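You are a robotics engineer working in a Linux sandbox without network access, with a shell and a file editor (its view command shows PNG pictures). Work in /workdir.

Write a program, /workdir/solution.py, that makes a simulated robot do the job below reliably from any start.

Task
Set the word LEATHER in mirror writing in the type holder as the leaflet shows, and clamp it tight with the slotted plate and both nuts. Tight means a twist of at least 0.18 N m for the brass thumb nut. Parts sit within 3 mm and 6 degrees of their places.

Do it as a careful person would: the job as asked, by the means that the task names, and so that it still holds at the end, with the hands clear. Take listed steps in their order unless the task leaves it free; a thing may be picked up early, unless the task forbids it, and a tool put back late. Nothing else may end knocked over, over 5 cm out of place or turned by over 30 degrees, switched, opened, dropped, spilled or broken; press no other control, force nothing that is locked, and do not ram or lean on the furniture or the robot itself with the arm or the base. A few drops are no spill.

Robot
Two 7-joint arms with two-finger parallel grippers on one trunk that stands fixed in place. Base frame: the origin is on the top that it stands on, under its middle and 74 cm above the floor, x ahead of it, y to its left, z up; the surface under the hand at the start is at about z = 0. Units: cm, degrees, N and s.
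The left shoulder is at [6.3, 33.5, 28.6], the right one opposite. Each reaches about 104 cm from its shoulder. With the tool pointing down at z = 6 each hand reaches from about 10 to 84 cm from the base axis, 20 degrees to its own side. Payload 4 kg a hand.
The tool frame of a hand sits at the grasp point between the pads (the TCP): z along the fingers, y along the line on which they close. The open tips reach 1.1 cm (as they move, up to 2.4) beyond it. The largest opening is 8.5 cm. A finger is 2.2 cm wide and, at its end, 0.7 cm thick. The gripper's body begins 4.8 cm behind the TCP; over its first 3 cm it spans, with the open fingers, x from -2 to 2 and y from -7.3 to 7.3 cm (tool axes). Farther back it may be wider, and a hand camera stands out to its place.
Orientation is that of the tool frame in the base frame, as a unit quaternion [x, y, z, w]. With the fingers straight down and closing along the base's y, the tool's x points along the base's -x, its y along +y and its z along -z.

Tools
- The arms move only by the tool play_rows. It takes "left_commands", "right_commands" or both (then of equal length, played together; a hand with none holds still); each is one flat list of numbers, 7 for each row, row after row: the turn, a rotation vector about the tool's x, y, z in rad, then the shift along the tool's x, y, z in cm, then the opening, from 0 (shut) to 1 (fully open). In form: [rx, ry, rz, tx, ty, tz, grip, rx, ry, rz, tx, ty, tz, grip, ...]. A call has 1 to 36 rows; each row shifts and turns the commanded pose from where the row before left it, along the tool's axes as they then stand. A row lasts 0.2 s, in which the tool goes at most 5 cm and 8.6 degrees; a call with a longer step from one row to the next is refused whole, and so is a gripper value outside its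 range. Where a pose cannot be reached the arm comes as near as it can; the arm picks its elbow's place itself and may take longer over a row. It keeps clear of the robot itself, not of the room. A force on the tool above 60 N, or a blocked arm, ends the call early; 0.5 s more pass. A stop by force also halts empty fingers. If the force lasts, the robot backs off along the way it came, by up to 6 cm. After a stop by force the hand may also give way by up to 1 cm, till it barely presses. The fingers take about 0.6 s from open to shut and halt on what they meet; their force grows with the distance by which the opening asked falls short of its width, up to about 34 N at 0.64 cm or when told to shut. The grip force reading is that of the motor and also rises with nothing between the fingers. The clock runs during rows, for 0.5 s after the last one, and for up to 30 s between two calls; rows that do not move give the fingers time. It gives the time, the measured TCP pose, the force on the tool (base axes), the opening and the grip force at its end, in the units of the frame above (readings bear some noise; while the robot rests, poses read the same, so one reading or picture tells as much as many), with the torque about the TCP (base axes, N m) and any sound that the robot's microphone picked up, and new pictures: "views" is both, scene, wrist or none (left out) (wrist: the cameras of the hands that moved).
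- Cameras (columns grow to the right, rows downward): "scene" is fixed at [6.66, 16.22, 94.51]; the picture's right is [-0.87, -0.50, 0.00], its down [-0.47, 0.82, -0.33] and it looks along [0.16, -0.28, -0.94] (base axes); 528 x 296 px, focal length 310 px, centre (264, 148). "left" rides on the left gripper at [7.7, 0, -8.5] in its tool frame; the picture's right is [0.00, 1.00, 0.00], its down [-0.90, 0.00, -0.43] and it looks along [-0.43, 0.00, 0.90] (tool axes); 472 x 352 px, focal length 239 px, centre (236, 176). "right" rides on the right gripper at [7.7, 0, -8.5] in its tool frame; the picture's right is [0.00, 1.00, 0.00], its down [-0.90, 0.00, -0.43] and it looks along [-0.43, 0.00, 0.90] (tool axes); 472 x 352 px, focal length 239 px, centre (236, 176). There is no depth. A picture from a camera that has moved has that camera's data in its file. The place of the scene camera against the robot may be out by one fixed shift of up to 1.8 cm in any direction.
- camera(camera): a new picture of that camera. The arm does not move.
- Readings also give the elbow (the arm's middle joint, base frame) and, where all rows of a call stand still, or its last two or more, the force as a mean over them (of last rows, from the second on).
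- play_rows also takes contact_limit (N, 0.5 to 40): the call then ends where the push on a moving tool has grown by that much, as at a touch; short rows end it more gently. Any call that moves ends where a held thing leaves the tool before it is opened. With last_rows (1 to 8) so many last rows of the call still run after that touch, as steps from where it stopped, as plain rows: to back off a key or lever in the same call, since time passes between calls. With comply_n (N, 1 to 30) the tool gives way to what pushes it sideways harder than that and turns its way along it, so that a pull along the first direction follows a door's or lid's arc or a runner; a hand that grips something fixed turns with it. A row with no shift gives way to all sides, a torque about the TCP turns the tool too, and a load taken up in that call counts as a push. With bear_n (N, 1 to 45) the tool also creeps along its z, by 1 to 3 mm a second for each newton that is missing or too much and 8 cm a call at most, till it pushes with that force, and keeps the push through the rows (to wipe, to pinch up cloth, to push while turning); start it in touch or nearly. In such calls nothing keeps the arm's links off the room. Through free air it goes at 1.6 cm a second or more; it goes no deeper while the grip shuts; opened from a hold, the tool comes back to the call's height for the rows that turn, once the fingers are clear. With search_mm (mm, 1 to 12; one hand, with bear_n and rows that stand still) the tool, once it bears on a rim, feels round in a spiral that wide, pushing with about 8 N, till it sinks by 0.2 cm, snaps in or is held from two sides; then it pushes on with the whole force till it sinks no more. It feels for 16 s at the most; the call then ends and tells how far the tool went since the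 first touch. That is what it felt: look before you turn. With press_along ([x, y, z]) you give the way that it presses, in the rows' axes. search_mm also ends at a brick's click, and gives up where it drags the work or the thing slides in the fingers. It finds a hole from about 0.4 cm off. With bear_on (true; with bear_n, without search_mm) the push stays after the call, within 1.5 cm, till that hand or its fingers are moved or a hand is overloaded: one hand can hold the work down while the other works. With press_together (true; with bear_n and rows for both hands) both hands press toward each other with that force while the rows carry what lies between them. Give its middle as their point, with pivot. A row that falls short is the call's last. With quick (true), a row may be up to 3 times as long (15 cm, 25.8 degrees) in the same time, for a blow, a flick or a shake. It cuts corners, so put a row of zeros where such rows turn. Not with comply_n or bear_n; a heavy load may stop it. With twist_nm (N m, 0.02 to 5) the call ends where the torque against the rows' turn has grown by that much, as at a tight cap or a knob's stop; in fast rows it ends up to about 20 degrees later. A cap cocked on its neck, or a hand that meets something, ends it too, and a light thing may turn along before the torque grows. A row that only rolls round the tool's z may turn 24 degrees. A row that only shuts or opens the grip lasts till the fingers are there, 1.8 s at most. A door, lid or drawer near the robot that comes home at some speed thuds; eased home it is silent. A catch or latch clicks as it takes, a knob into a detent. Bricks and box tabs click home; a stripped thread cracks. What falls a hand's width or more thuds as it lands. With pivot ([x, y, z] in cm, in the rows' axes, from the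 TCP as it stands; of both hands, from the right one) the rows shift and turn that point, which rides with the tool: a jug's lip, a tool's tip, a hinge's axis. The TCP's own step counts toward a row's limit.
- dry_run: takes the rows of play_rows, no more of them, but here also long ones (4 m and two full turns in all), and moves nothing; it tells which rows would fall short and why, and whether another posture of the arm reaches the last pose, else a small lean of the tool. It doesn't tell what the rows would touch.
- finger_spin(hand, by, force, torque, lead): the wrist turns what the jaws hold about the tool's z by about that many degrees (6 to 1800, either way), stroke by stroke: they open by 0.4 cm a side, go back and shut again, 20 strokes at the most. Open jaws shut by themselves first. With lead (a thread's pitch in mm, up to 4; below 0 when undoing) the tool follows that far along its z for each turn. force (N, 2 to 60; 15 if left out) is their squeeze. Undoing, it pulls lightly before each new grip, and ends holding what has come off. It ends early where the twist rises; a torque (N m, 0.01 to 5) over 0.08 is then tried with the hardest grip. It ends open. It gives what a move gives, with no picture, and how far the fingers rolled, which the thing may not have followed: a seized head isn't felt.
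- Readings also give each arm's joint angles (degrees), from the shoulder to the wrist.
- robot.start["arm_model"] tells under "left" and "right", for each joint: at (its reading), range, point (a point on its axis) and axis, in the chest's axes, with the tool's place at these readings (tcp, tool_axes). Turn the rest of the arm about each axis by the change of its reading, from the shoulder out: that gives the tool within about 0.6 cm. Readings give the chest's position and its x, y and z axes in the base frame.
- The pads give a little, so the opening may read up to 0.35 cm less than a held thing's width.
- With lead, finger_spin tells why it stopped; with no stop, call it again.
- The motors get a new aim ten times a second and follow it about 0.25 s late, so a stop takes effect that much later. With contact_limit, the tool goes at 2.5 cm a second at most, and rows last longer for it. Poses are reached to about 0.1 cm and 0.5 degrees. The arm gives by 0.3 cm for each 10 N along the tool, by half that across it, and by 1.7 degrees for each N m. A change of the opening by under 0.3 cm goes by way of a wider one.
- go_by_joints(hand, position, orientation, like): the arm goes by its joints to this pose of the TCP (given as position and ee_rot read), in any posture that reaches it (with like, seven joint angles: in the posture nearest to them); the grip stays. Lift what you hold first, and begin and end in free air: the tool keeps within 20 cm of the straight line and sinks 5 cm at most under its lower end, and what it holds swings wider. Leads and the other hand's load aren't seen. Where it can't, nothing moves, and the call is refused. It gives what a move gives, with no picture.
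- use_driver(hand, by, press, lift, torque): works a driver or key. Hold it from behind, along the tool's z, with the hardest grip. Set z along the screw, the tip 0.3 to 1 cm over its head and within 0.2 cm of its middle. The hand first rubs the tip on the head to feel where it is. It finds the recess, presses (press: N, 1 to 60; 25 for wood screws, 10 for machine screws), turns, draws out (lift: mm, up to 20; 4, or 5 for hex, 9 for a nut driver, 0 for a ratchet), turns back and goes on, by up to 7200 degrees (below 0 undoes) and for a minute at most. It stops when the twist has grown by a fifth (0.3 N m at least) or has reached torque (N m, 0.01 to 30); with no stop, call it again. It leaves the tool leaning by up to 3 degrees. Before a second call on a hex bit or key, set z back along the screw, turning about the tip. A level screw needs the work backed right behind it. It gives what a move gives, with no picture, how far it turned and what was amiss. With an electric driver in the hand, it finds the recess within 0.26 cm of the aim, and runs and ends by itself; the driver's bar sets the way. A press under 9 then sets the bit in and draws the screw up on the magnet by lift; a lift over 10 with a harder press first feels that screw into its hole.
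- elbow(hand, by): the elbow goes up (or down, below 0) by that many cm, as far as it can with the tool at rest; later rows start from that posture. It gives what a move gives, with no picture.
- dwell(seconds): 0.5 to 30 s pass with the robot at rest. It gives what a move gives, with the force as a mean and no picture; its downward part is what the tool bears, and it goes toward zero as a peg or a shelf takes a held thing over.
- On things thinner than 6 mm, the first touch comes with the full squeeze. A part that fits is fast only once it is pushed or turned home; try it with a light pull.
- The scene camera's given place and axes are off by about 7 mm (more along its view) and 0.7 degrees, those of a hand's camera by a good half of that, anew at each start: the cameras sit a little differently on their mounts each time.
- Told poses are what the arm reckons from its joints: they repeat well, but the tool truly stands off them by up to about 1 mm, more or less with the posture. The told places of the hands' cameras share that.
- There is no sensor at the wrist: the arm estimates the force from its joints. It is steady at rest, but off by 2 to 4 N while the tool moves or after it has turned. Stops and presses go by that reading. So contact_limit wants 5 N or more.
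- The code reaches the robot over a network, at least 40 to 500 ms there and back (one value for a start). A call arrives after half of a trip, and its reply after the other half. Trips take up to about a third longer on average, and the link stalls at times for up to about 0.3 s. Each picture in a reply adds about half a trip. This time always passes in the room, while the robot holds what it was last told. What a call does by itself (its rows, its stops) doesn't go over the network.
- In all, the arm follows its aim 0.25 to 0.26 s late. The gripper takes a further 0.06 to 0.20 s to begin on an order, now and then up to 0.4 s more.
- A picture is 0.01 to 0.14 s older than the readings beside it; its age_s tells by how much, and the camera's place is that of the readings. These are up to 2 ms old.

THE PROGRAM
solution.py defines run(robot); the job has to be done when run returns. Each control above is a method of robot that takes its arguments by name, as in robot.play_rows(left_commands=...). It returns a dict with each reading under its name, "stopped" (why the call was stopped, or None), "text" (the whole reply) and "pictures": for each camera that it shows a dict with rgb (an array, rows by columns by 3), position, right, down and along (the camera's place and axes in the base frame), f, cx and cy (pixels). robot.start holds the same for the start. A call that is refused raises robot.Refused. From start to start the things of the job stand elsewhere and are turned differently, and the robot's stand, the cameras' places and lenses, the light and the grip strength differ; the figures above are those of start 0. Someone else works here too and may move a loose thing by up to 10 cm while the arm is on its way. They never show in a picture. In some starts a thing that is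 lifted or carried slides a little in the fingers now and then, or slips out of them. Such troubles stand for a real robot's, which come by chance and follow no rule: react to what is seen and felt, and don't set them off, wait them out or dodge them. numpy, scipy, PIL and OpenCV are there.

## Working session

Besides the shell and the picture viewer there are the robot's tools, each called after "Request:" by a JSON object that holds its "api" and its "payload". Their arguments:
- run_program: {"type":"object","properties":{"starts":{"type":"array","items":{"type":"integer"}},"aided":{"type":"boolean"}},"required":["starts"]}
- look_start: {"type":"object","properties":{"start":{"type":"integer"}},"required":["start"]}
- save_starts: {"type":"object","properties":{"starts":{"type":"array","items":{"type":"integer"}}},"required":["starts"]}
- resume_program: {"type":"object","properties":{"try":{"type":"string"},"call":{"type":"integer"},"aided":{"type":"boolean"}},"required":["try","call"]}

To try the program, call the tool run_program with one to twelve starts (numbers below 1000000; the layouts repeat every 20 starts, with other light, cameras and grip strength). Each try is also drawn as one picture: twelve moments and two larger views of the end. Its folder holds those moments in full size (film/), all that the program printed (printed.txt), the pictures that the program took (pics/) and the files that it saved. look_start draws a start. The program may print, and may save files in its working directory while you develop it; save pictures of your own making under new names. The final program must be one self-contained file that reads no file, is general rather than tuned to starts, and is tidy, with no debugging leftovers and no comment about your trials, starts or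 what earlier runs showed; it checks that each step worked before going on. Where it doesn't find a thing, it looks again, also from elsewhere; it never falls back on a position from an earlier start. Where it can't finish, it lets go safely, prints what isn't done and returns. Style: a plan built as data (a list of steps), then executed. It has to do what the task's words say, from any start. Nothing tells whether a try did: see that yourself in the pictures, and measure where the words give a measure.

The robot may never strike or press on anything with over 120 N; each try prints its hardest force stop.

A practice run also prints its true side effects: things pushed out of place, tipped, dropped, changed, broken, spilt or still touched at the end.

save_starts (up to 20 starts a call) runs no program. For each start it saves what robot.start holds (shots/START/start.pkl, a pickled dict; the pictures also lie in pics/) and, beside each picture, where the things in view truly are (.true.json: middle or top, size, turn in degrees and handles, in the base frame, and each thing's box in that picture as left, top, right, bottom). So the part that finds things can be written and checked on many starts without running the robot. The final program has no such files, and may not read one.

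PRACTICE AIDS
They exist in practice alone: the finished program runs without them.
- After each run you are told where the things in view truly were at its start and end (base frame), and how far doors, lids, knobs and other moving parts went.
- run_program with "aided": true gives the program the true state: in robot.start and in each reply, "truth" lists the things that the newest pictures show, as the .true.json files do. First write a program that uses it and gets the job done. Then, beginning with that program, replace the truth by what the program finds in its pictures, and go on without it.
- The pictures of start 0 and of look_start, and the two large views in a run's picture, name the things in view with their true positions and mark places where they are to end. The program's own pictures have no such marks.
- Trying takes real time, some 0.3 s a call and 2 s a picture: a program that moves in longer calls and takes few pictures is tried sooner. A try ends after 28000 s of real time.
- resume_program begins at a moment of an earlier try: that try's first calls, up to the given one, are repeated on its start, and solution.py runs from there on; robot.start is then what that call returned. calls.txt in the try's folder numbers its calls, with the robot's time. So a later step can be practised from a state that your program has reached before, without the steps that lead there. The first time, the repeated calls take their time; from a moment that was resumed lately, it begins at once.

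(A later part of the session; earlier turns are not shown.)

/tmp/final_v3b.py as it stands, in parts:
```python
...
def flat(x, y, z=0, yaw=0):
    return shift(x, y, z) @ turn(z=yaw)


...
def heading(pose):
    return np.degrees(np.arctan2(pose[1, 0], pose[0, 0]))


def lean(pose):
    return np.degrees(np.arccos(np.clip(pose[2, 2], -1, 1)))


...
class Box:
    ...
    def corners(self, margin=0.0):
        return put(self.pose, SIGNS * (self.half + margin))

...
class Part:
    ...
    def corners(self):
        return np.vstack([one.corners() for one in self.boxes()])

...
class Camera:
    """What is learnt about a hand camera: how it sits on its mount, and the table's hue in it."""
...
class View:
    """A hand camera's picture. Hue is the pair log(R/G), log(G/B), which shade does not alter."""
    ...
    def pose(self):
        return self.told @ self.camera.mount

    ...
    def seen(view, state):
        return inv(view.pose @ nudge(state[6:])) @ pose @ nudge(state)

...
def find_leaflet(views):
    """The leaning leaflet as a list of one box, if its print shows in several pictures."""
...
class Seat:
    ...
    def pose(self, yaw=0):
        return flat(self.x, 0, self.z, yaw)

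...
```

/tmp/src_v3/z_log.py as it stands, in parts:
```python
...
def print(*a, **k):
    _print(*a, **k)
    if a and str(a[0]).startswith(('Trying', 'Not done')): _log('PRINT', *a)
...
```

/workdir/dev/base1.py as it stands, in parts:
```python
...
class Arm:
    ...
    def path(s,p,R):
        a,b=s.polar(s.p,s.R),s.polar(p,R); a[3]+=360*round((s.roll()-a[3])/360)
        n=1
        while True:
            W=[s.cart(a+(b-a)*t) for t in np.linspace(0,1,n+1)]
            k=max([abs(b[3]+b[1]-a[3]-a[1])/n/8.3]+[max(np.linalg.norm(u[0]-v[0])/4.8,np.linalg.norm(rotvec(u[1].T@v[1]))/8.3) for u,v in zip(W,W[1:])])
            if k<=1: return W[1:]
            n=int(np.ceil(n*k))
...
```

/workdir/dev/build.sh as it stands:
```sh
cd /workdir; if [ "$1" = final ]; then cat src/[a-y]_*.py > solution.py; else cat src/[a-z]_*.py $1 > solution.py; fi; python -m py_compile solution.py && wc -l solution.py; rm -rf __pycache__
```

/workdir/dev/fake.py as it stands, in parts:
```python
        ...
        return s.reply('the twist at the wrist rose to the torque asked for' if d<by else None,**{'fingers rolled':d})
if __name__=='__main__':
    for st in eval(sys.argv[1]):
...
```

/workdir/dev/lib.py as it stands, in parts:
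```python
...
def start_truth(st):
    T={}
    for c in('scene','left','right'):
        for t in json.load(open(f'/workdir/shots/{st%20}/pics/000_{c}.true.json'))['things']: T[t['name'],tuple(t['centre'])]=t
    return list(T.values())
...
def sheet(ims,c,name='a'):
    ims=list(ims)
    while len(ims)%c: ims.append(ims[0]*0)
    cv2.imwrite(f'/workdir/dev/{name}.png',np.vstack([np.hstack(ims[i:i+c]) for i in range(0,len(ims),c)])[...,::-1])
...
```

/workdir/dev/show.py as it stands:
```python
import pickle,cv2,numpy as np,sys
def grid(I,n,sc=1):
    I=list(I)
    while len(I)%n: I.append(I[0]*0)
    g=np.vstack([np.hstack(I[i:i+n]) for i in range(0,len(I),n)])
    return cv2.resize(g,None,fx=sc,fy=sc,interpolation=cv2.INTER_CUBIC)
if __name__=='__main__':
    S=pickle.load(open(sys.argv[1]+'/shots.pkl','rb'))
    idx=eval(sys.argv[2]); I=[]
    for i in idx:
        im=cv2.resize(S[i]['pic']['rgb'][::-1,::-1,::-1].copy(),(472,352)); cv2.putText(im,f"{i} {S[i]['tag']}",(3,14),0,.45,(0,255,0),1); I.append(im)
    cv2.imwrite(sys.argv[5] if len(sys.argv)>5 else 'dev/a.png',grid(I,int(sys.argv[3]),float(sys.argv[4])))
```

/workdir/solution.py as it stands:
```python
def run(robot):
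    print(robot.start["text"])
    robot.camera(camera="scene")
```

```bash
cd /workdir; sh dev/build.sh; cat src/c_vision.py; grep -n "find_leaflet\|stock" runs/023_start187/log.txt | cut -c1-600
```

```text
2047 solution.py


# --------------------------------------------------------------------------------- vision

class Camera:
    """What is learnt about a hand camera: how it sits on its mount, and the table's hue in it."""

    def __init__(self, picture, tool):
        self.seat = CAMERA @ shift(z=put(inv(tool @ CAMERA), picture["position"])[2])
        self.mount = np.eye(4)
        self.table_hue = None


def sample(image, pixels):
    shape = pixels.shape[:-1]
    table = pixels.reshape(shape[0], -1, 2).astype(np.float32)
    return cv2.remap(image, table, None, cv2.INTER_LINEAR).reshape(shape + image.shape[2:])


def fill(image, pixels, value):
    hull = cv2.convexHull(np.round(np.clip(pixels, -20000, 20000) * 16).astype(np.int32))
    cv2.fillConvexPoly(image, hull, value, shift=4)


class View:
    """A hand camera's picture. Hue is the pair log(R/G), log(G/B), which shade does not alter."""

    def __init__(self, picture, camera, opening):
        axes = np.c_[picture["right"], picture["down"], picture["along"]]
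        self.told = shift(*picture["position"]) @ turn(*angles(axes))
        self.tool = self.told @ inv(camera.seat)
        self.camera, self.focal = camera, picture["f"]
        self.centre = np.array([picture["cx"], picture["cy"]]) - 0.5
        self.rgb = picture["rgb"].astype(np.float32)
        self.light = self.rgb[..., :2].mean(2)
        self.clear = np.pad(np.ones_like(self.light[3:-3, 3:-3]), 3)
        self.blank(self.clear, [one.at(self.tool) for one in finger_boxes(opening)], 0.12)
        logs = np.log(cv2.GaussianBlur(self.rgb, (0, 0), 0.7) + 8)
        self.hue = logs[..., :2] - logs[..., 1:]
        self.usual_hue = np.median(self.hue[self.light > np.median(self.light)], axis=0)

    @property
    def pose(self):
        return self.told @ self.camera.mount

    @property
    def eye(self):
        return self.pose[:3, 3]

    def tint(self):
        """The hue against the table's."""
        table = self.usual_hue if self.camera.table_hue is None else self.camera.table_hue
        return (self.hue - table) * self.clear[..., None]

    @cached_property
    def brass(self):
        """From 0 to 1: brass is yellower than wood and stronger in colour than the table."""
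        red, yellow = np.moveaxis(self.tint(), 2, 0)
        sure = np.minimum((yellow - 1.4 * red - 0.02) / 0.1, (yellow - 0.08) / 0.2)
        return np.clip(np.minimum(sure, (self.light - 12) / 10), 0, 1)

    @cached_property
    def bare_table(self):
        tint = cv2.blur(self.tint(), (3, 3))
        return (abs(tint).max(2) < 0.05) * self.clear

    def pixels(self, local):
        return local[..., :2] / np.maximum(local[..., 2:], 0.1) * self.focal + self.centre

    def project(self, points):
        return self.pixels(put(inv(self.pose), points))

    def rays(self, pixels):
        rays = np.c_[(pixels - self.centre) / self.focal, np.ones(len(pixels))]
        return rays @ self.pose[:3, :3].T / norm(rays, axis=1, keepdims=True)

    def at(self, image, points):
        return sample(image, self.project(points))

    def blank(self, image, boxes, margin):
        """Wipe the boxes out of one of this view's images."""
        for one in boxes:
            local = put(inv(self.pose), surface([Box(one.pose, one.half + margin)], 5))
            if (local[:, 2] > 1).any():
                fill(image, self.pixels(local[local[:, 2] > 1]), 0)

    def without(self, boxes):
        """This view with nothing to be looked for where the boxes show."""
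        view = copy(self)
        view.clear = self.clear.copy()
        view.blank(view.clear, boxes, 0.15)
        return view

    def shows(self, point, size=1.0):
        return self.at(self.clear, point + SIGNS * size).min() > 0.99


def hunt(view, image, patterns, step, centre, radius, yaws):
    """Correlate level patterns with the picture round a point.

    Gives (score, pose, name) for each pattern at each yaw, the best first.
    """
    margin = max(max(pattern.shape) for pattern in patterns.values()) * step / 2
    points = grid(radius + margin, radius + margin, step)
    size, poses = len(points), [flat(*centre, yaw) for yaw in yaws]
    stack = np.vstack([sample(image, view.pixels(put(inv(view.pose) @ p, points))) for p in poses])
    stack += np.random.default_rng(0).normal(0, 0.05 * stack.std() + 1e-3, stack.shape)
    found = []
    for name, pattern in patterns.items():
        scores = cv2.matchTemplate(stack, pattern.astype(np.float32), cv2.TM_CCOEFF_NORMED)
        y, x = ((np.arange(size - n + 1) + (n - size) / 2) * step for n in pattern.shape[:2])
        for index, pose in enumerate(poses):
            score = np.where(np.hypot(x, y[:, None]) > radius, -1, scores[index * size:][:len(y)])
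            row, column = np.unravel_index(score.argmax(), score.shape)
            found.append((score[row, column], pose @ shift(x[column], y[row]), name))
    return sorted(found, key=itemgetter(0), reverse=True)


def find_edges(image, pixels, normals, reach, least):
    """How far along each normal the nearest clear edge lies, and whether there is one."""
    steps = np.arange(-reach - 1, reach + 1.01, 0.25)
    along = np.array([[-1], [0], [1]]) * (normals[:, ::-1] * (1, -1))[:, None, None]
    profile = sample(image, pixels[:, None, None] + along
                     + steps[:, None, None] * normals[:, None, None]).mean(2)
    slope, steps = norm(profile[:, 4:] - profile[:, :-4], axis=2), steps[2:-2]
    peaks = np.pad(slope[:, 1:-1] >= np.maximum(slope[:, 2:], slope[:, :-2]), ((0, 0), (1, 1)))
    worth = np.minimum(slope, 4 * least + 0.2 * slope) * np.exp(-0.5 * (steps / reach) ** 2)
    best = (worth * peaks).argmax(1)
    top = slope[np.arange(len(best)), best]
    weight = np.maximum(slope - 0.4 * top[:, None], 0) * (abs(steps - steps[best, None]) < 1.01)
    return weight @ steps / (weight.sum(1) + 1e-9), (best > 0) & (top > least)


def fit_outline(views, outline, pose, doubt, reaches=(6, 4, 3, 2, 1.5), mount_doubt=1e-6):
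    """Pull an outline on to the pictures' edges: by hue from afar, by brightness at the last.

    Gives the pose and the share of the outline that lies on edges. With a mount_doubt, the
    camera's place on its mount is corrected along with the pose.
    """
    doubt, state = np.r_[doubt, [mount_doubt] * 6], np.zeros(12)

    def seen(view, state):
        return inv(view.pose @ nudge(state[6:])) @ pose @ nudge(state)

    for reach in reaches:
        slopes, misses, total = [], [], 0
        for view in views:
            now = seen(view, state)
            edges = outline(inv(now)[:3, 3])
            edges = edges[sample(view.clear, view.pixels(put(now, edges[:, :3]))) > 0.99]
            if not len(edges):
                continue
            points = edges[:, :3]
            pixels = view.pixels(put(now, points))
            along = view.pixels(put(now, points + 0.01 * edges[:, 3:])) - pixels + 1e-9
            normals = along[:, ::-1] * (-1, 1) / norm(along, axis=1, keepdims=True)
            image, least = (view.hue, 0.025) if reach > 2.5 else (view.rgb, 8)
            miss, good = find_edges(image, pixels, normals, reach, least)
            moved = [view.pixels(put(seen(view, state + step), points))
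                     for step in np.eye(12) / 1e3]
            slopes += list(1e3 * ((moved - pixels) * normals).sum(2).T[good])
            misses += list(miss[good])
            total += len(edges)
        if len(misses) < 20:
            return pose, 0.0
        slopes, misses, change = np.array(slopes), np.array(misses), np.zeros(12)
        for scale in (1, 0.7, 0.5, 0.35, 0.25, 0.25):
            weighted = slopes.T / (1 + ((slopes @ change - misses) / (scale * reach)) ** 2) ** 2
            change = np.linalg.solve(weighted @ slopes + np.diag(doubt ** -2.0),
                                     weighted @ misses - state / doubt ** 2)
        state += change
    views[0].camera.mount = views[0].camera.mount @ nudge(state[6:])
    return pose @ nudge(state), (abs(slopes @ change - misses) < 0.8).sum() / total


def glyph_misfit(view, letter, top):
    """A function of the face's pose: what its glyph, unevenly lit, leaves unexplained there."""
    half, eye = np.array([FONT[letter][0] / 2, 0.9, 1]), put(inv(top), view.eye)
    slant, blur = -RELIEF * eye * (1, 1, 0) / max(eye[2], 1), 0.8 * norm(eye) / view.focal
    points = grid(*half[:2] + 0.1, 0.06).reshape(-1, 3)
    points = points[(abs(points + slant) < half - 0.04).all(1) | (ink(letter, points, 0.1) > 0.8)]
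    bright = ink(letter, points, blur)
    bright = (bright + np.maximum(bright, ink(letter, points + 0.75 * slant, blur))) / 2
    basis = np.c_[np.ones(len(points)), bright, bright[:, None] * points[:, :2]]
    solver = np.linalg.solve(basis.T @ basis + np.diag([0, 0, 0.02, 0.02]) * len(points), basis.T)

    def misfit(pose):
        light = np.sqrt(view.at(view.light, put(pose, points)))
        light = (light - light.mean()) / (norm(light - light.mean()) + 1e-6)
        gains = solver @ light
        return light - basis @ gains if gains[1] > 0.01 else np.full(len(light), len(light) ** -0.5)

    return misfit


def fit_glyph(views, letter, pose, doubt):
    """Lay a type's glyph on to the pictures. Gives the pose and the poorest correlation."""
    top, doubt, state = pose @ shift(z=TYPE_HEIGHT), np.array(doubt, float), np.zeros(6)
    misfits = [glyph_misfit(view, letter, top) for view in views]

    def misses(state):
        return 40 * np.hstack([misfit(top @ nudge(state)) for misfit in misfits])

    for _ in range(10):
        slopes = np.array([(misses(state + step) - misses(state - step)) / (2 * step.max())
                           for step in np.diag([0.02, 0.02, 0.02, 1.5, 1.5, 1.5])])
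        state -= np.linalg.solve(slopes @ slopes.T + np.diag(doubt ** -2),
                                 slopes @ misses(state) + state / doubt ** 2)
    top = top @ nudge(state)
    worst = max(norm(misfit(top)) for misfit in misfits)
    return top @ shift(z=-TYPE_HEIGHT), np.sqrt(max(1 - worst ** 2, 0))


def hunt_tops(view, kinds, top, radius, yaws):
    halves = {kind: 0.85 if kind == NUT else FONT[kind][0] / 2 - 0.03 for kind in kinds}
    patterns = {kind: ink(kind, grid(half, 0.85, 0.1), 0.1) for kind, half in halves.items()}
    return hunt(view, np.sqrt(view.light), patterns, 0.1, top, radius, yaws)


def brass_match(view, centre, fixtures=()):
    """A function of a part: the share of the brass round this point that its shape explains.

    What glares, or is hidden by one of the fixtures, counts neither way.
    """
    reach = int(3.2 * view.focal / put(inv(view.pose), centre)[2])
    middle = view.project(centre)
    patch = middle + grid(reach, reach, 0.5)[..., :2]
    clear = sample(view.clear, patch) * (sample(view.rgb, patch)[..., 0] < 250)
    rays = view.rays(patch.reshape(-1, 2))
    level = view.eye + rays * (centre[2] + 0.3 - view.eye[2]) / np.minimum(rays[:, 2:], -0.01)
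    for one in fixtures:
        clear *= (one.entry(view.eye, level) > 1).reshape(clear.shape)
    brass = sample(view.brass, patch) * clear
    total = (brass ** 2).sum() + 0.05 * brass.size

    def match(part):
        shape = np.zeros_like(brass)
        corners = [2 * (view.project(one.corners()) - middle + reach) for one in part.boxes()]
        for pixels in corners:
            fill(shape, pixels, 1)
        if part.kind in FONT and (view.eye - part.pose[:3, 3]) @ part.pose[:3, 2] > TYPE_HEIGHT:
            fill(shape, corners[0][1::2], 0.3)
        return 1 - cv2.norm(brass, shape * clear) ** 2 / total

    return match


def read_type(view, top, radius):
    """The standing type whose glyph lies near this point, or None if no reading stands out."""
    def differ(a, b):
        return a.kind != b.kind or abs(wrap(heading(a.pose) - heading(b.pose), PERIOD[a.kind])) > 35

    tried, readings, outline = [], [], brass_match(view, top)
    for score, pose, letter in hunt_tops(view, FONT, top, radius, range(0, 360, 10)):
        guess = Part(letter, pose @ shift(z=-TYPE_HEIGHT))
        if score > 0.55 and len(tried) < 8 and all(differ(guess, other) for other in tried):
            tried.append(guess)
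            pose, match = fit_glyph([view], letter, guess.pose, (0.3, 0.3, 0.1, 0.01, 0.01, 10))
            part = Part(letter, pose, norm(view.eye - top))
            readings.append((match + 0.5 * outline(part), match, part))
    if not readings:
        return None
    worth, match, part = max(readings, key=itemgetter(0))
    rival = max((reading[0] for reading in readings if differ(reading[2], part)), default=0)
    return part if match > 0.9 and worth > rival + 0.04 else None


def read_nut(view, top, radius):
    """The flat nut whose bore lies near this point, or None."""
    score, pose, _ = hunt_tops(view, [NUT], top, radius, [0])[0]
    if score < 0.75:
        return None
    doubt = (0.3, 0.3, 0.2, 0.01, 0.01, 0.01)
    upright, overturned = (fit_outline([view], nut_outline, pose @ way, doubt, (2.5, 2, 1.5))
                           for way in (shift(z=-NUT_HEIGHT), DOWN))
    pose, share = overturned if overturned[1] > max(upright[1] + 0.1, 0.75) else upright
    return Part(NUT, pose, norm(view.eye - top)) if share > 0.5 else None


def refit(views, part, doubt, tries, lenience=0.0):
    """The part's pose as the pictures show it, starting from each of some shifts, or None."""
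    fits = []
    for offset in tries:
        pose = shift(*offset) @ part.pose
        if part.kind == PLATE:
            fits.append(fit_outline(views, plate_outline, pose, doubt, (2.5, 2.5, 2, 1.5)))
        elif part.kind == NUT:
            fits.append(fit_outline(views, nut_outline, pose, (*doubt[:5], 0.01), (4, 2.5, 2, 1.5)))
        else:
            fits.append(fit_glyph(views, part.kind, pose, doubt))
    least, pull = {PLATE: (0.55, 0.15), NUT: (0.45, 0.1)}.get(part.kind, (0.82, 0.02))
    pose, match = max(fits, key=lambda fit: fit[1] - pull * norm((fit[0] - part.pose)[:3, 3]))
    return pose if match > least - lenience else None


def brass_spots(view, known=(), height=1.2):
    """Where the picture shows brass besides the known boxes: points at about a part's height."""
    brass = (view.brass > 0.5).astype(np.uint8)
    joined = cv2.morphologyEx(brass, cv2.MORPH_CLOSE, np.ones((5, 5)))
    view.blank(joined, known, 0.35)
    _, _, stats, middles = cv2.connectedComponentsWithStats(joined)
    spots = []
    for area, ray in zip(stats[1:, cv2.CC_STAT_AREA], view.rays(middles[1:])):
        if ray[2] < -0.55:
            distance = (height - view.eye[2]) / ray[2]
            if area * (distance * (ray @ view.pose[:3, 2]) / view.focal) ** 2 > 0.8:
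                spots.append(view.eye + distance * ray)
    return spots


def climb(worth, part, sizes):
    """Shift and turn a part about its middle, in steps of these sizes, while its worth grows."""
    best = worth(part)
    for size in sizes:
        for step in np.vstack([np.eye(6), -np.eye(6)]) * size * (1, 1, 1, 30, 30, 30):
            change = shift(*part.middle) @ nudge(step) @ shift(*-part.middle)
            moved = Part(part.kind, change @ part.pose)
            value = worth(moved)
            if value > best:
                best, part = value, moved
    return best, part


def fit_fallen(views, centre, kinds, fixtures):
    """The type or nut, in any attitude, that explains the brass round this point, or None."""
    matches = [brass_match(view, centre, fixtures) for view in views]

    def worth(part):
        sunk = max(-0.1 - part.corners()[:, 2].min(), 0)
        return np.mean([match(part) for match in matches]) - 0.1 * sunk

    def centred(kind, pose, point):
        return Part(kind, shift(*point - Part(kind, pose).middle) @ pose)

    letters = sorted(set(kinds) & set(FONT))
    attitudes = [("T", pose) for pose in (turn(), turn(y=90), turn(x=98), turn(y=180)) if letters]
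    attitudes += [(NUT, turn()), (NUT, turn(y=90))]
    fits = []
    for kind, attitude in attitudes:
        guesses = [centred(kind, turn(z=yaw) @ attitude, centre) for yaw in range(0, 360, 15)]
        best = np.argmax([worth(guess) for guess in guesses])
        fits += [climb(worth, guesses[index], (0.3, 0.2, 0.1)) for index in (best, best - 12)]
    fits = [climb(worth, centred(kind, part.pose, part.middle), (0.1, 0.1, 0.05, 0.05))
            for _, part in sorted(fits, key=itemgetter(0))[-3:]
            for kind in ([NUT] if part.kind == NUT else letters)]
    value, part = max(fits, key=itemgetter(0))
    return Part(part.kind, part.pose, 0.0, True) if value > 0.6 else None


def paint(points, *layers):
    """A picture of boxes from above: each layer is a box and its tint."""
    image = np.zeros(points.shape[:2] + (2,))
    for one, tint in layers:
        image[one.distance(points + (0, 0, one.pose[2, 3])) < 0] = tint
    return cv2.GaussianBlur(image, (0, 0), 0.7)


STEEL_TINT, RED_TINT, WOOD_TINT = (-0.08, -0.2), (0.3, -0.1), (0.3, 0.3)


def hunt_shape(view, layers, height, yaws, centre=None, radius=45, hide=()):
    """Where a large flat shape best fits the picture's tints: (score, pose of its top)."""
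    tint = np.clip(cv2.GaussianBlur(view.tint(), (0, 0), 1), -0.3, 0.3)
    view.blank(tint, hide, 0)
    centre = view.tool[:2, 3] if centre is None else centre[:2]
    pattern = paint(grid(*np.max([one.half[:2] for one, _ in layers], axis=0) + 2, 0.4), *layers)
    return hunt(view, tint, {None: pattern}, 0.4, (*centre, height), radius, yaws)[0][:2]


def find_holder(view):
    layers = [(one, STEEL_TINT) for one in HOLDER] + [(RED_BAR, RED_TINT)]
    score, pose = hunt_shape(view, layers, 1.5, range(0, 360, 6))
    pose, share = fit_outline([view], holder_outline, pose @ shift(z=-1.5),
                              (1, 1, 0.5, 0.3, 0.3, 4))
    return flat(*pose[:2, 3], 0, heading(pose)) if score > 0.6 and share > 0.6 else None


def find_board(view, centre):
    score, pose = hunt_shape(view, [(BOARD, WOOD_TINT)], 1, range(0, 180, 4), centre, 25)
    pose, share = fit_outline([view], lambda eye: silhouette([BOARD], eye), pose @ shift(z=-1),
                              (1, 1, 0.05, 0.1, 0.1, 4))
    return BOARD.at(pose) if score > 0.6 and share > 0.6 else None


def find_plate(view, hide, centre=None, radius=45):
    layers = [(solids(PLATE)[0], STEEL_TINT), (box(*SLOT, 1), (0.1, 0.1))]
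    hide = list(hide)
    for _ in range(2):
        score, pose = hunt_shape(view, layers, 1.5, range(0, 180, 4), centre, radius, hide)
        if score < 0.4:
            break
        fitted, share = fit_outline([view], plate_outline, pose @ shift(z=-PLATE_HEIGHT),
                                    (1, 1, 0.7, 0.5, 0.5, 4), (10, 6, 4, 3, 2, 1.5))
        if share > 0.7 and -0.7 < fitted[2, 3] < 4:
            return Part(PLATE, fitted, norm(view.eye - fitted[:3, 3]))
        hide.append(solids(PLATE)[0].at(pose))
    return None


def find_sloping_plate(views, centre, known):
    """The plate near this point that covers the steel which the known boxes do not, or None.

    Poses, as x, y, z, yaw, slope and roll, are drawn at random and bred from the best ones.
    """
    face = grid(9.8, 1.6, 0.53).reshape(-1, 3) + (0, 0, PLATE_HEIGHT / 2)
    face = face[(abs(face[:, :2]) > np.add(SLOT, 0.2)).any(1)]
    rim = plate_outline(np.array([0, 0, 30.0]))[::2, :3]
    images = []
    for view in views:
        steel = np.clip((-0.075 - view.tint()[..., 1]) / 0.04, -1, view.without(known).clear)
        edge = np.hypot(*np.gradient(cv2.GaussianBlur(np.log(view.light + 8), (0, 0), 1.5)))
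        images.append((cv2.blur(steel * view.clear, (5, 5)), np.minimum(edge * 12, 1) * view.clear))

    def poses(states):
        poses = np.tile(np.eye(4), (len(states), 1, 1))
        poses[:, :3, :3] = Rotation.from_euler("ZYX", states[:, 3:], degrees=True).as_matrix()
        poses[:, :3, 3] = states[:, :3]
        return poses

    def worth(states):
        total = 0
        for view, (steel, edge) in zip(views, images):
            local = inv(view.pose) @ poses(states)
            axes, places = local[:, :3, :3].transpose(0, 2, 1), local[:, :3, 3]
            steel, edge = (sample(image, view.pixels(points @ axes + places[:, None])).mean(1)
                           for image, points in ((steel, face), (edge, rim)))
            size = abs((axes[:, 2] * places).sum(1)) / (view.eye[2] - states[:, 2].clip(0, 6))
            total += size * steel + edge / 2
        return total - abs(states[:, 2] - states[:, 2].clip(0, 5.5))

    chance, spread, fits = np.random.default_rng(0), np.array([11, 11, 2, 90, 15, 50]), []
    for _ in range(6):
        states = (*centre[:2], 2.5, 0, 0, 0) + chance.uniform(-1, 1, (4000, 6)) * spread
        for scale in np.geomspace(1, 0.06, 16):
            best = states[np.argsort(-worth(states))[:30]]
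            steps = chance.normal(0, scale, (20, 30, 6)) * (1, 1, 0.7, 7, 5, 14)
            states = np.vstack([best, *(best + steps)])
        fits.append(fit_outline(views, plate_outline, poses(best)[0], (0.5, 0.5, 0.5, 10, 4, 4),
                                (2.5, 2.5, 2.5, 2, 1.5)))
    pose, share = max(fits, key=itemgetter(1))
    return Part(PLATE, levelled(pose), 0.0) if share > 0.55 else None


def meeting(eyes, rays):
    """The point nearest to all rays, and its largest distance from one."""
    across = np.array([np.eye(3) - np.outer(ray, ray) for ray in rays])
    point = np.linalg.lstsq(across.sum(0), np.einsum("nij,nj->i", across, eyes), rcond=None)[0]
    return point, max(norm(a @ (point - eye)) for a, eye in zip(across, eyes))


def find_leaflet(views):
    """The leaning leaflet as a list of one box, if its print shows in several pictures."""
    sift, marks, points = cv2.SIFT_create(contrastThreshold=0.02), [], []
    for view in views:
        keys, looks = sift.detectAndCompute(np.uint8(view.light), np.uint8(view.clear))
        if len(keys) > 1:
            marks.append((view.eye, view.rays(np.array([key.pt for key in keys])), looks))
    for (eye_a, rays_a, looks_a), (eye_b, rays_b, looks_b) in combinations(marks, 2):
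        for best, second in cv2.BFMatcher().knnMatch(looks_a, looks_b, k=2):
            a, b = rays_a[best.queryIdx], rays_b[best.trainIdx]
            if best.distance < 0.8 * second.distance and a @ b < 0.99:
                point, miss = meeting([eye_a, eye_b], [a, b])
                if miss < 0.15 and 3.5 < point[2] < 30:
                    points.append(point)
    if len(points) < 20:
        return []
    points, chance, on_sheet = np.array(points), np.random.default_rng(0), []
    for _ in range(500):
        a, b, c = chance.choice(points, 3, replace=False)
        normal = np.cross(b - a, c - a)
        near = points[abs((points - a) @ normal) < 0.3 * norm(normal)]
        if abs(normal[2]) < 0.8 * norm(normal) and len(near) > len(on_sheet):
            on_sheet = near
    if len(on_sheet) < 20:
        return []
    middle = on_sheet.mean(0)
    normal = np.linalg.svd(on_sheet - middle, full_matrices=False)[2][2]
    normal *= np.sign(normal @ (views[0].eye - middle))
    level = np.cross((0, 0, 1), normal) / norm(normal[:2])
    up = np.cross(normal, level)
    pose = shift(*middle - up * middle[2] / up[2])
    pose[:3, :3] = np.c_[level, up, normal]
    ends, tables = [], [view.bare_table for view in views]
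    for way, start in zip((-1, 1), np.percentile((on_sheet - middle) @ level, (5, 95))):
        x = start + way * np.arange(0, 40, 0.5)
        probes = put(pose, [[(a, height, 0) for height in (1, 2, 3, 4)] for a in x])
        beyond = np.any([view.at(t, probes).min(1) > 0.9 for view, t in zip(views, tables)], axis=0)
        ends.append(x[beyond.argmax() if beyond.any() else -1])
    return [box(ends, (0, 31), (-3, 0.3)).at(pose)]
4: 10 find_leaflet [V3 V5 V7 V9] -> [Box<49.92 1.31 12.88 y-87.9 t60.8>[15.41 15.5   1.65]] (0.3s)
8: 20 stock [?<38.48 17.94 0.00 y0.0> ?<3.98 -10.31 0.00 y0.0> ?<37.46 -11.65 0.00 y0.0> ?<13.22 -11.73 0.00 y0.0> ?<29.07 -16.24 0.00 y0.0> plate<25.55 21.40 1.31 y169.6> ?<37.36 30.76 0.00 y0.0> R<11.86 7.40 -0.04 y89.6> V<28.90 0.13 0.36 y-89.9> A<12.71 1.70 -0.27 y-11.5> M<34.34 6.81 0.39 y-90.3> T<27.73 -11.76 -0.17 y-39.8>]
24: 45 stock [?<38.48 17.94 0.00 y0.0> plate<25.55 21.40 1.31 y169.6> ?<37.36 30.76 0.00 y0.0> R<11.86 7.40 -0.04 y89.6> V<28.90 0.13 0.36 y-89.9> A<12.71 1.70 -0.27 y-11.5> M<34.34 6.81 0.39 y-90.3> nut<12.91 -12.78 0.00 y-0.0> nut<3.72 -10.62 0.04 y-0.0> T<27.72 -11.75 -0.10 y-39.5> H<37.45 -11.73 -0.11 y125.6> L<27.32 -16.42 -0.12 y-124.1>]
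```

```bash
cd /workdir/dev; cat lib.py; python - <<'EOF'
from lib import *
fs=[f'/workdir/runs/022_start187/pics/{n:03d}_left.png' for n in (7,10,13,15,18,21,71,73)]
sheet([cv2.imread(f)[...,::-1].copy() for f in fs],4)
EOF
```

```text
import sys,pickle,time,json,glob
sys.path.insert(0,'/workdir/dev')
from show import grid as montage
for _f in sorted(glob.glob('/workdir/src/[a-y]_*.py')): exec(compile(open(_f).read(),_f,'exec'))
np.set_printoptions(precision=2,suppress=True,linewidth=190)
def six(T): return np.r_[T[:3,3],angles(T)]
def kind_of(t):
    n=t['name']; return n[7].upper() if n.startswith('letter') else 'nut' if 'nut' in n else 'plate' if n=='slotted plate' else n
def start_truth(st):
    T={}
    for c in('scene','left','right'):
        for t in json.load(open(f'/workdir/shots/{st%20}/pics/000_{c}.true.json'))['things']: T[t['name'],tuple(t['centre'])]=t
    return list(T.values())
def centre(part): return put(part.pose,[0,0,{'nut':.55,'plate':.25}.get(part.kind,1.4)])
def compare(part,truth):
    c=centre(part); t=min(truth,key=lambda t:norm(c-t['centre'])); per=180 if part.kind in('H','plate') else 360
    return kind_of(t),c-t['centre'],0 if part.kind=='nut' else (heading(part.pose)-t['yaw']+per/2)%per-per/2
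class Run:
    def __init__(s,d):
        s.dir=glob.glob(f'/workdir/runs/{d}')[0] if d[0]!='/' else d; s.name=s.dir.split('start')[-1]
        s.start,s.calls,cams=pickle.load(open(s.dir+'/calls.pkl','rb')); s.cam={}; s.holder={}
        for h in cams:
            s.cam[h]=Camera(s.start['pictures'][h],s.tool(s.start,h)); s.cam[h].mount,s.cam[h].table_hue,s.holder[h]=cams[h]
        s.log=open(s.dir+'/log.txt').read().split('\n')
    def tool(s,r,h): return nudge(np.r_[r[h+'_position'],Rotation.from_quat(r[h+'_ee_rot']).as_rotvec(degrees=True)])
    def view(s,i):
        r=s.calls[i][2]; h,p=list(r['pictures'].items())[0]; v=View(p,s.cam[h],round(r[h+'_grip_width'],1)); v.truth=r.get('truth'); v.n=i; v.hand=h; return v
def runs(p): return (Run(d) for d in sorted(glob.glob(f'/workdir/runs/{p}*')))
def sub(f,a,b):
    f=glob.glob(f'/workdir/src/{f}*')[0]; s=open(f).read(); assert s.count(a)==1,(f,a,s.count(a)); open(f,'w').write(s.replace(a,b))
def sheet(ims,c,name='a'):
    ims=list(ims)
    while len(ims)%c: ims.append(ims[0]*0)
    cv2.imwrite(f'/workdir/dev/{name}.png',np.vstack([np.hstack(ims[i:i+c]) for i in range(0,len(ims),c)])[...,::-1])
def crop(v,point,r=50,k=2,label='',parts=(),pts=None):
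    c=v.project(np.array(point,float)); im=sample(v.rgb,c+grid(r,r,1/k)[...,:2]).astype(np.uint8).copy()
    for p in parts:
        for b in p.boxes():
            P=(v.project(b.corners())-c+r)*k
            for i,j in combinations(range(8),2):
                if (SIGNS[i]==SIGNS[j]).sum()==2: cv2.line(im,tuple(np.int32(P[i]*16)),tuple(np.int32(P[j]*16)),(0,255,255),1,cv2.LINE_AA,4)
    if pts is not None:
        for P in (v.project(pts)-c+r)*k: cv2.circle(im,tuple(np.int32(P*16)),8,(0,255,255),-1,cv2.LINE_AA,4)
    cv2.putText(im,str(label),(3,14),0,.45,(255,0,255),1); return im
```

View /workdir/dev/a.png

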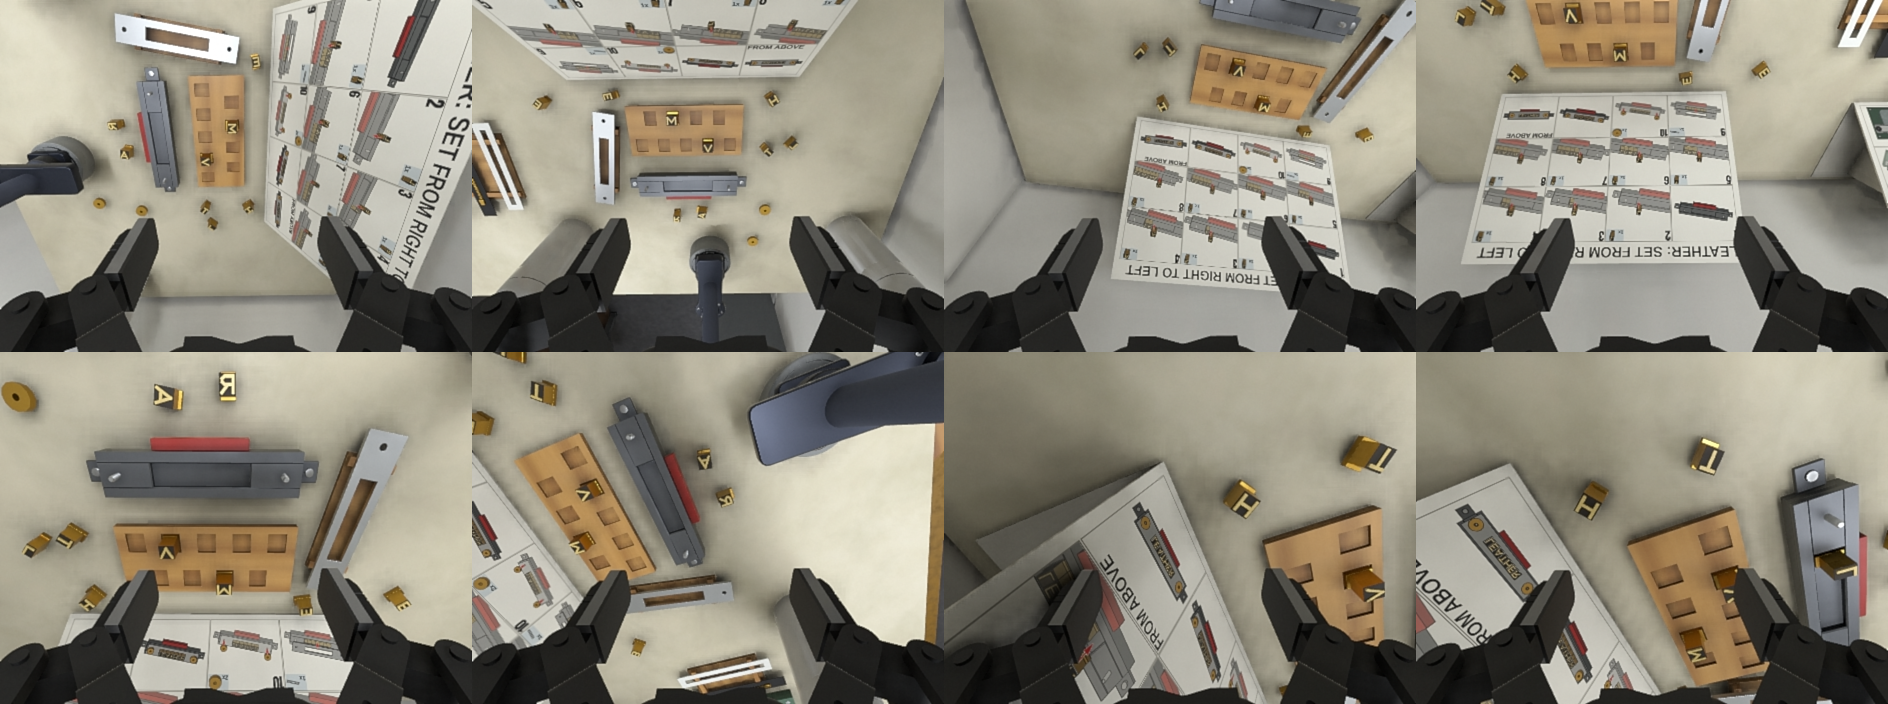

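View /workdir/runs/024_start187/film.png

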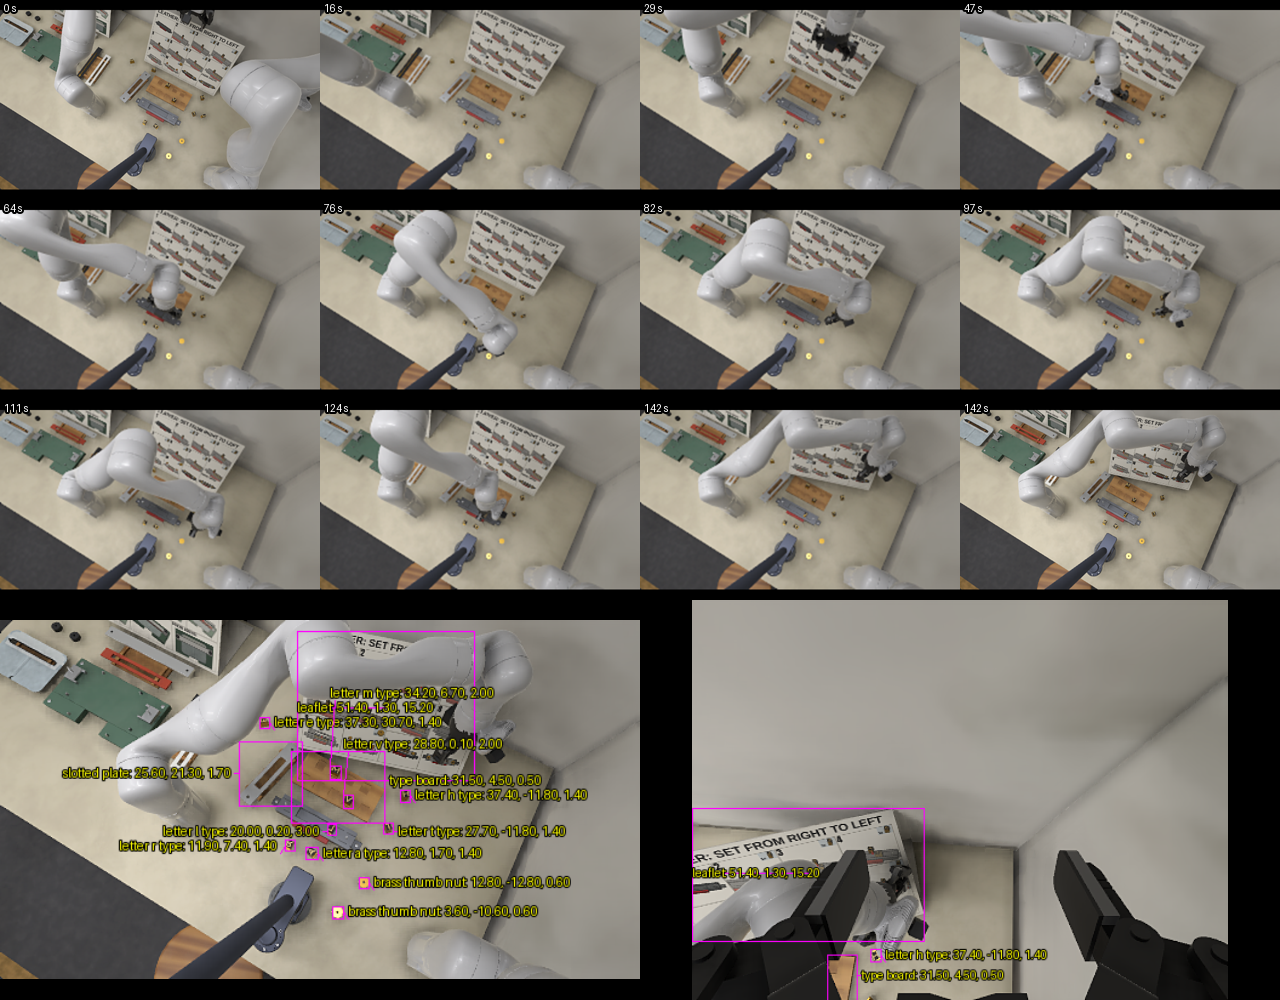

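```bash
cd /workdir/dev; ls ../runs | sed 's/_start.*//' | uniq -c | tr '\n' ' '; python - <<'EOF'
from lib import *
for st in range(20):
    print(st,[ (t['name'],t['centre'],t['size'],t['yaw']) for t in start_truth(st) if 'leaflet' in t['name']], [t['centre'] for t in start_truth(st) if t['name']=='type board'])
EOF
```

```text
      1 002       1 003       1 004       1 005       3 006      12 007       4 008       4 009       1 010       1 011       6 012       1 014      12 015      12 016      12 017       1 019       1 020       1 021      12 022       1 023       1 024 0 [('leaflet', [54.8, 10.1, 13.3], [42.0, 19.3, 26.5], -87.0)] [[36.5, 4.5, 0.5]]
1 [('leaflet', [62.2, 9.7, 13.3], [42.0, 19.3, 26.5], -88.0)] [[41.5, 4.5, 0.5]]
2 [('leaflet', [59.4, -1.6, 13.3], [42.0, 19.3, 26.5], -92.0)] [[41.5, -0.5, 0.5]]
3 [('leaflet', [61.8, 2.1, 13.3], [42.0, 19.3, 26.5], -90.0)] [[41.5, 4.5, 0.5]]
4 [('leaflet', [62.1, -6.6, 13.3], [42.0, 19.3, 26.5], -89.0)] [[41.5, -5.5, 0.5]]
5 [('leaflet', [56.9, -0.2, 13.3], [42.0, 19.3, 26.5], -92.0)] [[36.5, -0.5, 0.5]]
6 [('leaflet', [54.4, -12.7, 13.3], [42.0, 19.3, 26.5], -95.0)] [[36.5, -0.5, 0.5]]
7 [('leaflet', [50.9, 4.5, 13.3], [42.0, 19.3, 26.5], -90.0)] [[31.5, 4.5, 0.5]]
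8 [('leaflet', [60.9, 4.5, 13.3], [42.0, 19.3, 26.5], -90.0)] [[41.5, 4.5, 0.5]]
9 [('leaflet', [60.1, 12.0, 13.3], [42.0, 19.3, 26.5], -86.0)] [[41.5, 4.5, 0.5]]
10 [] [[41.5, 4.5, 0.5]]
11 [('leaflet', [60.8, -0.4, 13.3], [42.0, 19.3, 26.5], -88.0)] [[42.6, 6.3, 0.5]]
12 [('leaflet', [61.4, 7.4, 13.3], [42.0, 19.3, 26.5], -88.0)] [[41.5, 4.5, 0.5]]
13 [('leaflet', [60.1, -5.5, 13.3], [42.0, 19.3, 26.5], -86.0)] [[41.5, 4.5, 0.5]]
14 [('leaflet', [61.2, 11.4, 13.3], [42.0, 19.3, 26.5], -91.0)] [[41.5, 4.5, 0.5]]
15 [('leaflet', [60.2, 0.9, 13.3], [42.0, 19.3, 26.5], -88.0)] [[41.5, 4.5, 0.5]]
16 [('leaflet', [59.6, 6.2, 13.3], [42.0, 19.3, 26.5], -88.0)] [[41.5, 4.5, 0.5]]
17 [('leaflet', [50.9, 9.6, 13.3], [42.0, 19.3, 26.5], -89.0)] [[31.5, 4.5, 0.5]]
18 [('leaflet', [50.5, 5.6, 13.3], [42.0, 19.3, 26.5], -89.0)] [[31.5, 4.5, 0.5]]
19 [('leaflet', [60.3, 5.9, 13.3], [42.0, 19.3, 26.5], -91.0)] []
```

```bash
cd /workdir/dev; cat > leaf.py <<'EOF'
from lib import *
import lib,os
def views_of(d,n=4):
    fs=sorted(glob.glob(d+'/pics/*_left.png'),key=lambda f:int(os.path.basename(f).split('_')[0]))[1:1+n]
    cam=Camera.__new__(Camera); cam.seat=CAMERA; cam.mount=np.eye(4); cam.table_hue=None
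    out=[]
    for f in fs:
        j=json.load(open(f[:-3]+'json')); j['rgb']=cv2.imread(f)[...,::-1]; out.append(View(j,cam,8.5))
    return out
def true_leaf(st):
    t=[t for t in start_truth(st) if t['name']=='leaflet']
    return flat(*t[0]['centre'][:2],0,t[0]['yaw']) if t else None
DIRS=sorted(sum([glob.glob(f'/workdir/runs/{r}_*') for r in ('012','015','016','017','022','023')],[]))
if __name__=='__main__':
  for d in DIRS:
    st=int(d.split('start')[-1]); t=time.time(); L=find_leaflet(views_of(d)); T=true_leaf(st)
    if not L or T is None: print(d[-12:],L and L[0].pose[:3,3],T); continue
    c=put(inv(T),L[0].corners()); print(d[-12:],'x',c[:,0].min().round(1),c[:,0].max().round(1),'y',c[:,1].min().round(1),c[:,1].max().round(1),'z',c[:,2].max().round(1),'yaw',round(heading(inv(T)@L[0].pose),1),'lean',round(lean(L[0].pose),1),round(time.time()-t,1))
EOF
python leaf.py
```

```text
012_start100 x -20.7 20.6 y -10.3 8.4 z 27.0 yaw -0.5 lean 60.0 0.3
012_start101 x -20.3 21.5 y -9.2 9.4 z 27.0 yaw -0.3 lean 60.2 0.3
012_start102 x -17.9 16.8 y -10.2 8.6 z 26.9 yaw 0.6 lean 59.7 0.3
012_start104 x -20.6 18.9 y -9.5 8.8 z 27.0 yaw 0.0 lean 60.1 0.3
012_start110 [62.29 36.23 12.85] None
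012_start112 x -21.2 15.0 y -10.3 8.2 z 27.0 yaw 0.1 lean 59.9 0.3
015_start122 x -18.7 16.7 y -11.0 7.6 z 26.9 yaw -0.1 lean 59.6 0.3
015_start123 x -21.2 20.5 y -10.5 8.2 z 27.0 yaw 0.4 lean 59.9 0.3
015_start124 x -19.6 17.5 y -10.7 8.0 z 27.1 yaw -0.7 lean 60.2 0.4
015_start126 x -20.9 10.2 y -11.4 7.9 z 26.9 yaw 1.5 lean 59.7 0.3
015_start127 x -18.1 19.3 y -9.7 8.0 z 27.5 yaw 0.4 lean 62.1 0.3
015_start128 x -9.5 19.4 y -10.5 7.8 z 27.0 yaw -0.1 lean 60.2 0.3
015_start129 x -19.4 17.2 y -9.8 8.8 z 27.0 yaw 0.5 lean 60.0 0.3
015_start131 x -21.3 19.6 y -10.8 7.8 z 26.9 yaw 0.0 lean 59.5 0.3
015_start132 x -19.7 17.4 y -9.9 8.7 z 26.9 yaw 0.2 lean 59.8 0.3
015_start133 x -17.4 17.9 y -10.6 8.2 z 26.9 yaw -0.4 lean 59.5 0.3
015_start137 x -20.0 18.9 y -9.1 9.2 z 27.0 yaw -0.1 lean 60.2 0.3
015_start138 x -11.6 19.0 y -10.3 8.0 z 27.2 yaw 0.7 lean 60.8 0.3
016_start140 x -18.7 19.4 y -10.3 8.4 z 27.0 yaw -0.4 lean 60.0 0.3
016_start141 x -21.8 20.6 y -10.4 8.2 z 27.0 yaw 0.4 lean 60.1 0.3
016_start145 x -20.6 17.6 y -10.2 8.8 z 26.9 yaw -0.9 lean 59.8 0.3
016_start147 x -19.3 19.0 y -9.9 8.4 z 27.1 yaw -0.0 lean 60.3 0.3
016_start148 x -20.2 21.1 y -9.7 8.8 z 27.0 yaw -0.3 lean 60.0 0.3
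016_start150 [61.48  0.25 12.71] None
016_start154 x -10.0 19.0 y -11.1 7.9 z 26.8 yaw -0.8 lean 59.3 0.3
016_start155 x -20.8 19.2 y -10.6 8.3 z 27.0 yaw 0.7 lean 59.9 0.3
016_start156 x -19.3 20.3 y -10.2 8.9 z 27.0 yaw -1.1 lean 60.0 0.3
016_start157 x -20.0 18.1 y -11.3 9.3 z 26.2 yaw 1.5 lean 57.0 0.3
016_start158 x -17.5 18.9 y -10.3 8.5 z 27.0 yaw -0.7 lean 59.9 0.4
016_start159 x -21.1 20.9 y -10.0 8.8 z 27.0 yaw -0.5 lean 59.9 0.4
017_start162 x -19.8 19.2 y -10.4 8.2 z 27.1 yaw -0.6 lean 60.4 0.3
017_start163 x -20.7 20.6 y -10.3 8.3 z 27.0 yaw 0.3 lean 60.1 0.3
017_start164 x -20.3 12.4 y -10.4 8.8 z 27.0 yaw 1.6 lean 59.9 0.3
017_start166 x -19.7 13.9 y -10.8 7.7 z 27.0 yaw -0.1 lean 59.8 0.4
017_start167 x -17.3 19.1 y -9.9 8.2 z 27.3 yaw 0.3 lean 61.1 0.3
017_start168 x -7.4 20.0 y -10.6 8.0 z 26.9 yaw -0.3 lean 59.8 0.3
017_start169 x -13.1 18.0 y -10.8 8.1 z 27.0 yaw 0.8 lean 59.8 0.4
017_start171 x -21.0 20.8 y -10.2 8.4 z 27.1 yaw 0.4 lean 60.2 0.3
017_start172 x -20.9 21.3 y -10.8 7.9 z 27.1 yaw 0.6 lean 60.3 0.3
017_start173 x -18.9 10.5 y -10.3 8.4 z 27.0 yaw 0.7 lean 59.9 0.2
017_start177 x -19.7 16.9 y -10.6 7.8 z 27.0 yaw 0.1 lean 60.2 0.3
017_start178 x -17.9 19.1 y -9.9 8.5 z 27.0 yaw -0.0 lean 60.0 0.3
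022_start180 x -20.0 18.5 y -10.9 8.3 z 26.9 yaw 1.0 lean 59.7 0.3
022_start181 x -18.3 17.2 y -10.3 8.3 z 27.1 yaw -0.9 lean 60.5 0.3
022_start183 x -21.8 21.5 y -10.3 8.2 z 27.3 yaw -0.9 lean 61.3 0.3
022_start184 x -18.8 17.6 y -10.4 8.3 z 26.9 yaw -0.4 lean 59.7 0.3
022_start185 x -19.8 16.8 y -10.5 8.0 z 27.0 yaw 0.0 lean 59.8 0.3
022_start186 x -19.8 16.7 y -9.5 8.9 z 27.0 yaw 0.2 lean 60.0 0.3
022_start187 x -12.6 13.3 y -10.2 7.8 z 27.5 yaw 0.9 lean 61.8 0.3
022_start190 [61.65 38.85 12.69] None
022_start194 x -21.9 15.7 y -11.0 7.9 z 27.0 yaw 0.8 lean 60.0 0.3
022_start195 x -21.2 11.8 y -10.3 8.0 z 27.1 yaw 0.2 lean 60.4 0.3
022_start196 x -21.1 11.8 y -10.7 7.8 z 27.0 yaw 0.1 lean 59.8 0.3
022_start199 x -21.3 16.2 y -10.7 7.6 z 27.1 yaw -0.2 lean 60.5 0.3
023_start187 x -12.5 18.9 y -10.5 8.6 z 27.2 yaw 2.1 lean 60.8 0.3
```

```bash
cd /workdir/dev; python - <<'EOF'
from leaf import *
names=Counter(t['name'] for st in range(20) for t in start_truth(st)); print(names)
ims=[]; seen=set()
for d in DIRS[::-1]:
    st=int(d.split('start')[-1])
    if st%20 in seen: continue
    seen.add(st%20)
    fs=sorted(glob.glob(d+'/film/*.png')); im=cv2.imread(fs[-1])[...,::-1]; im=cv2.resize(im,(480,270),interpolation=cv2.INTER_AREA).copy(); cv2.putText(im,str(st%20),(3,16),0,.6,(255,0,255),2); ims.append((st%20,im))
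sheet([im for _,im in sorted(ims,key=lambda a:a[0])],4)
EOF
```

```text
Counter({'letter e type': 40, 'brass thumb nut': 38, 'letter a type': 20, 'letter t type': 20, 'letter h type': 20, 'letter r type': 20, 'slotted plate': 20, 'letter v type': 20, 'letter l type': 19, 'leaflet': 19, 'letter m type': 19, 'type board': 19, 'plate rest': 15, 'white stiffener frame': 11, 'zip rest': 2, 'black zip': 1})
```

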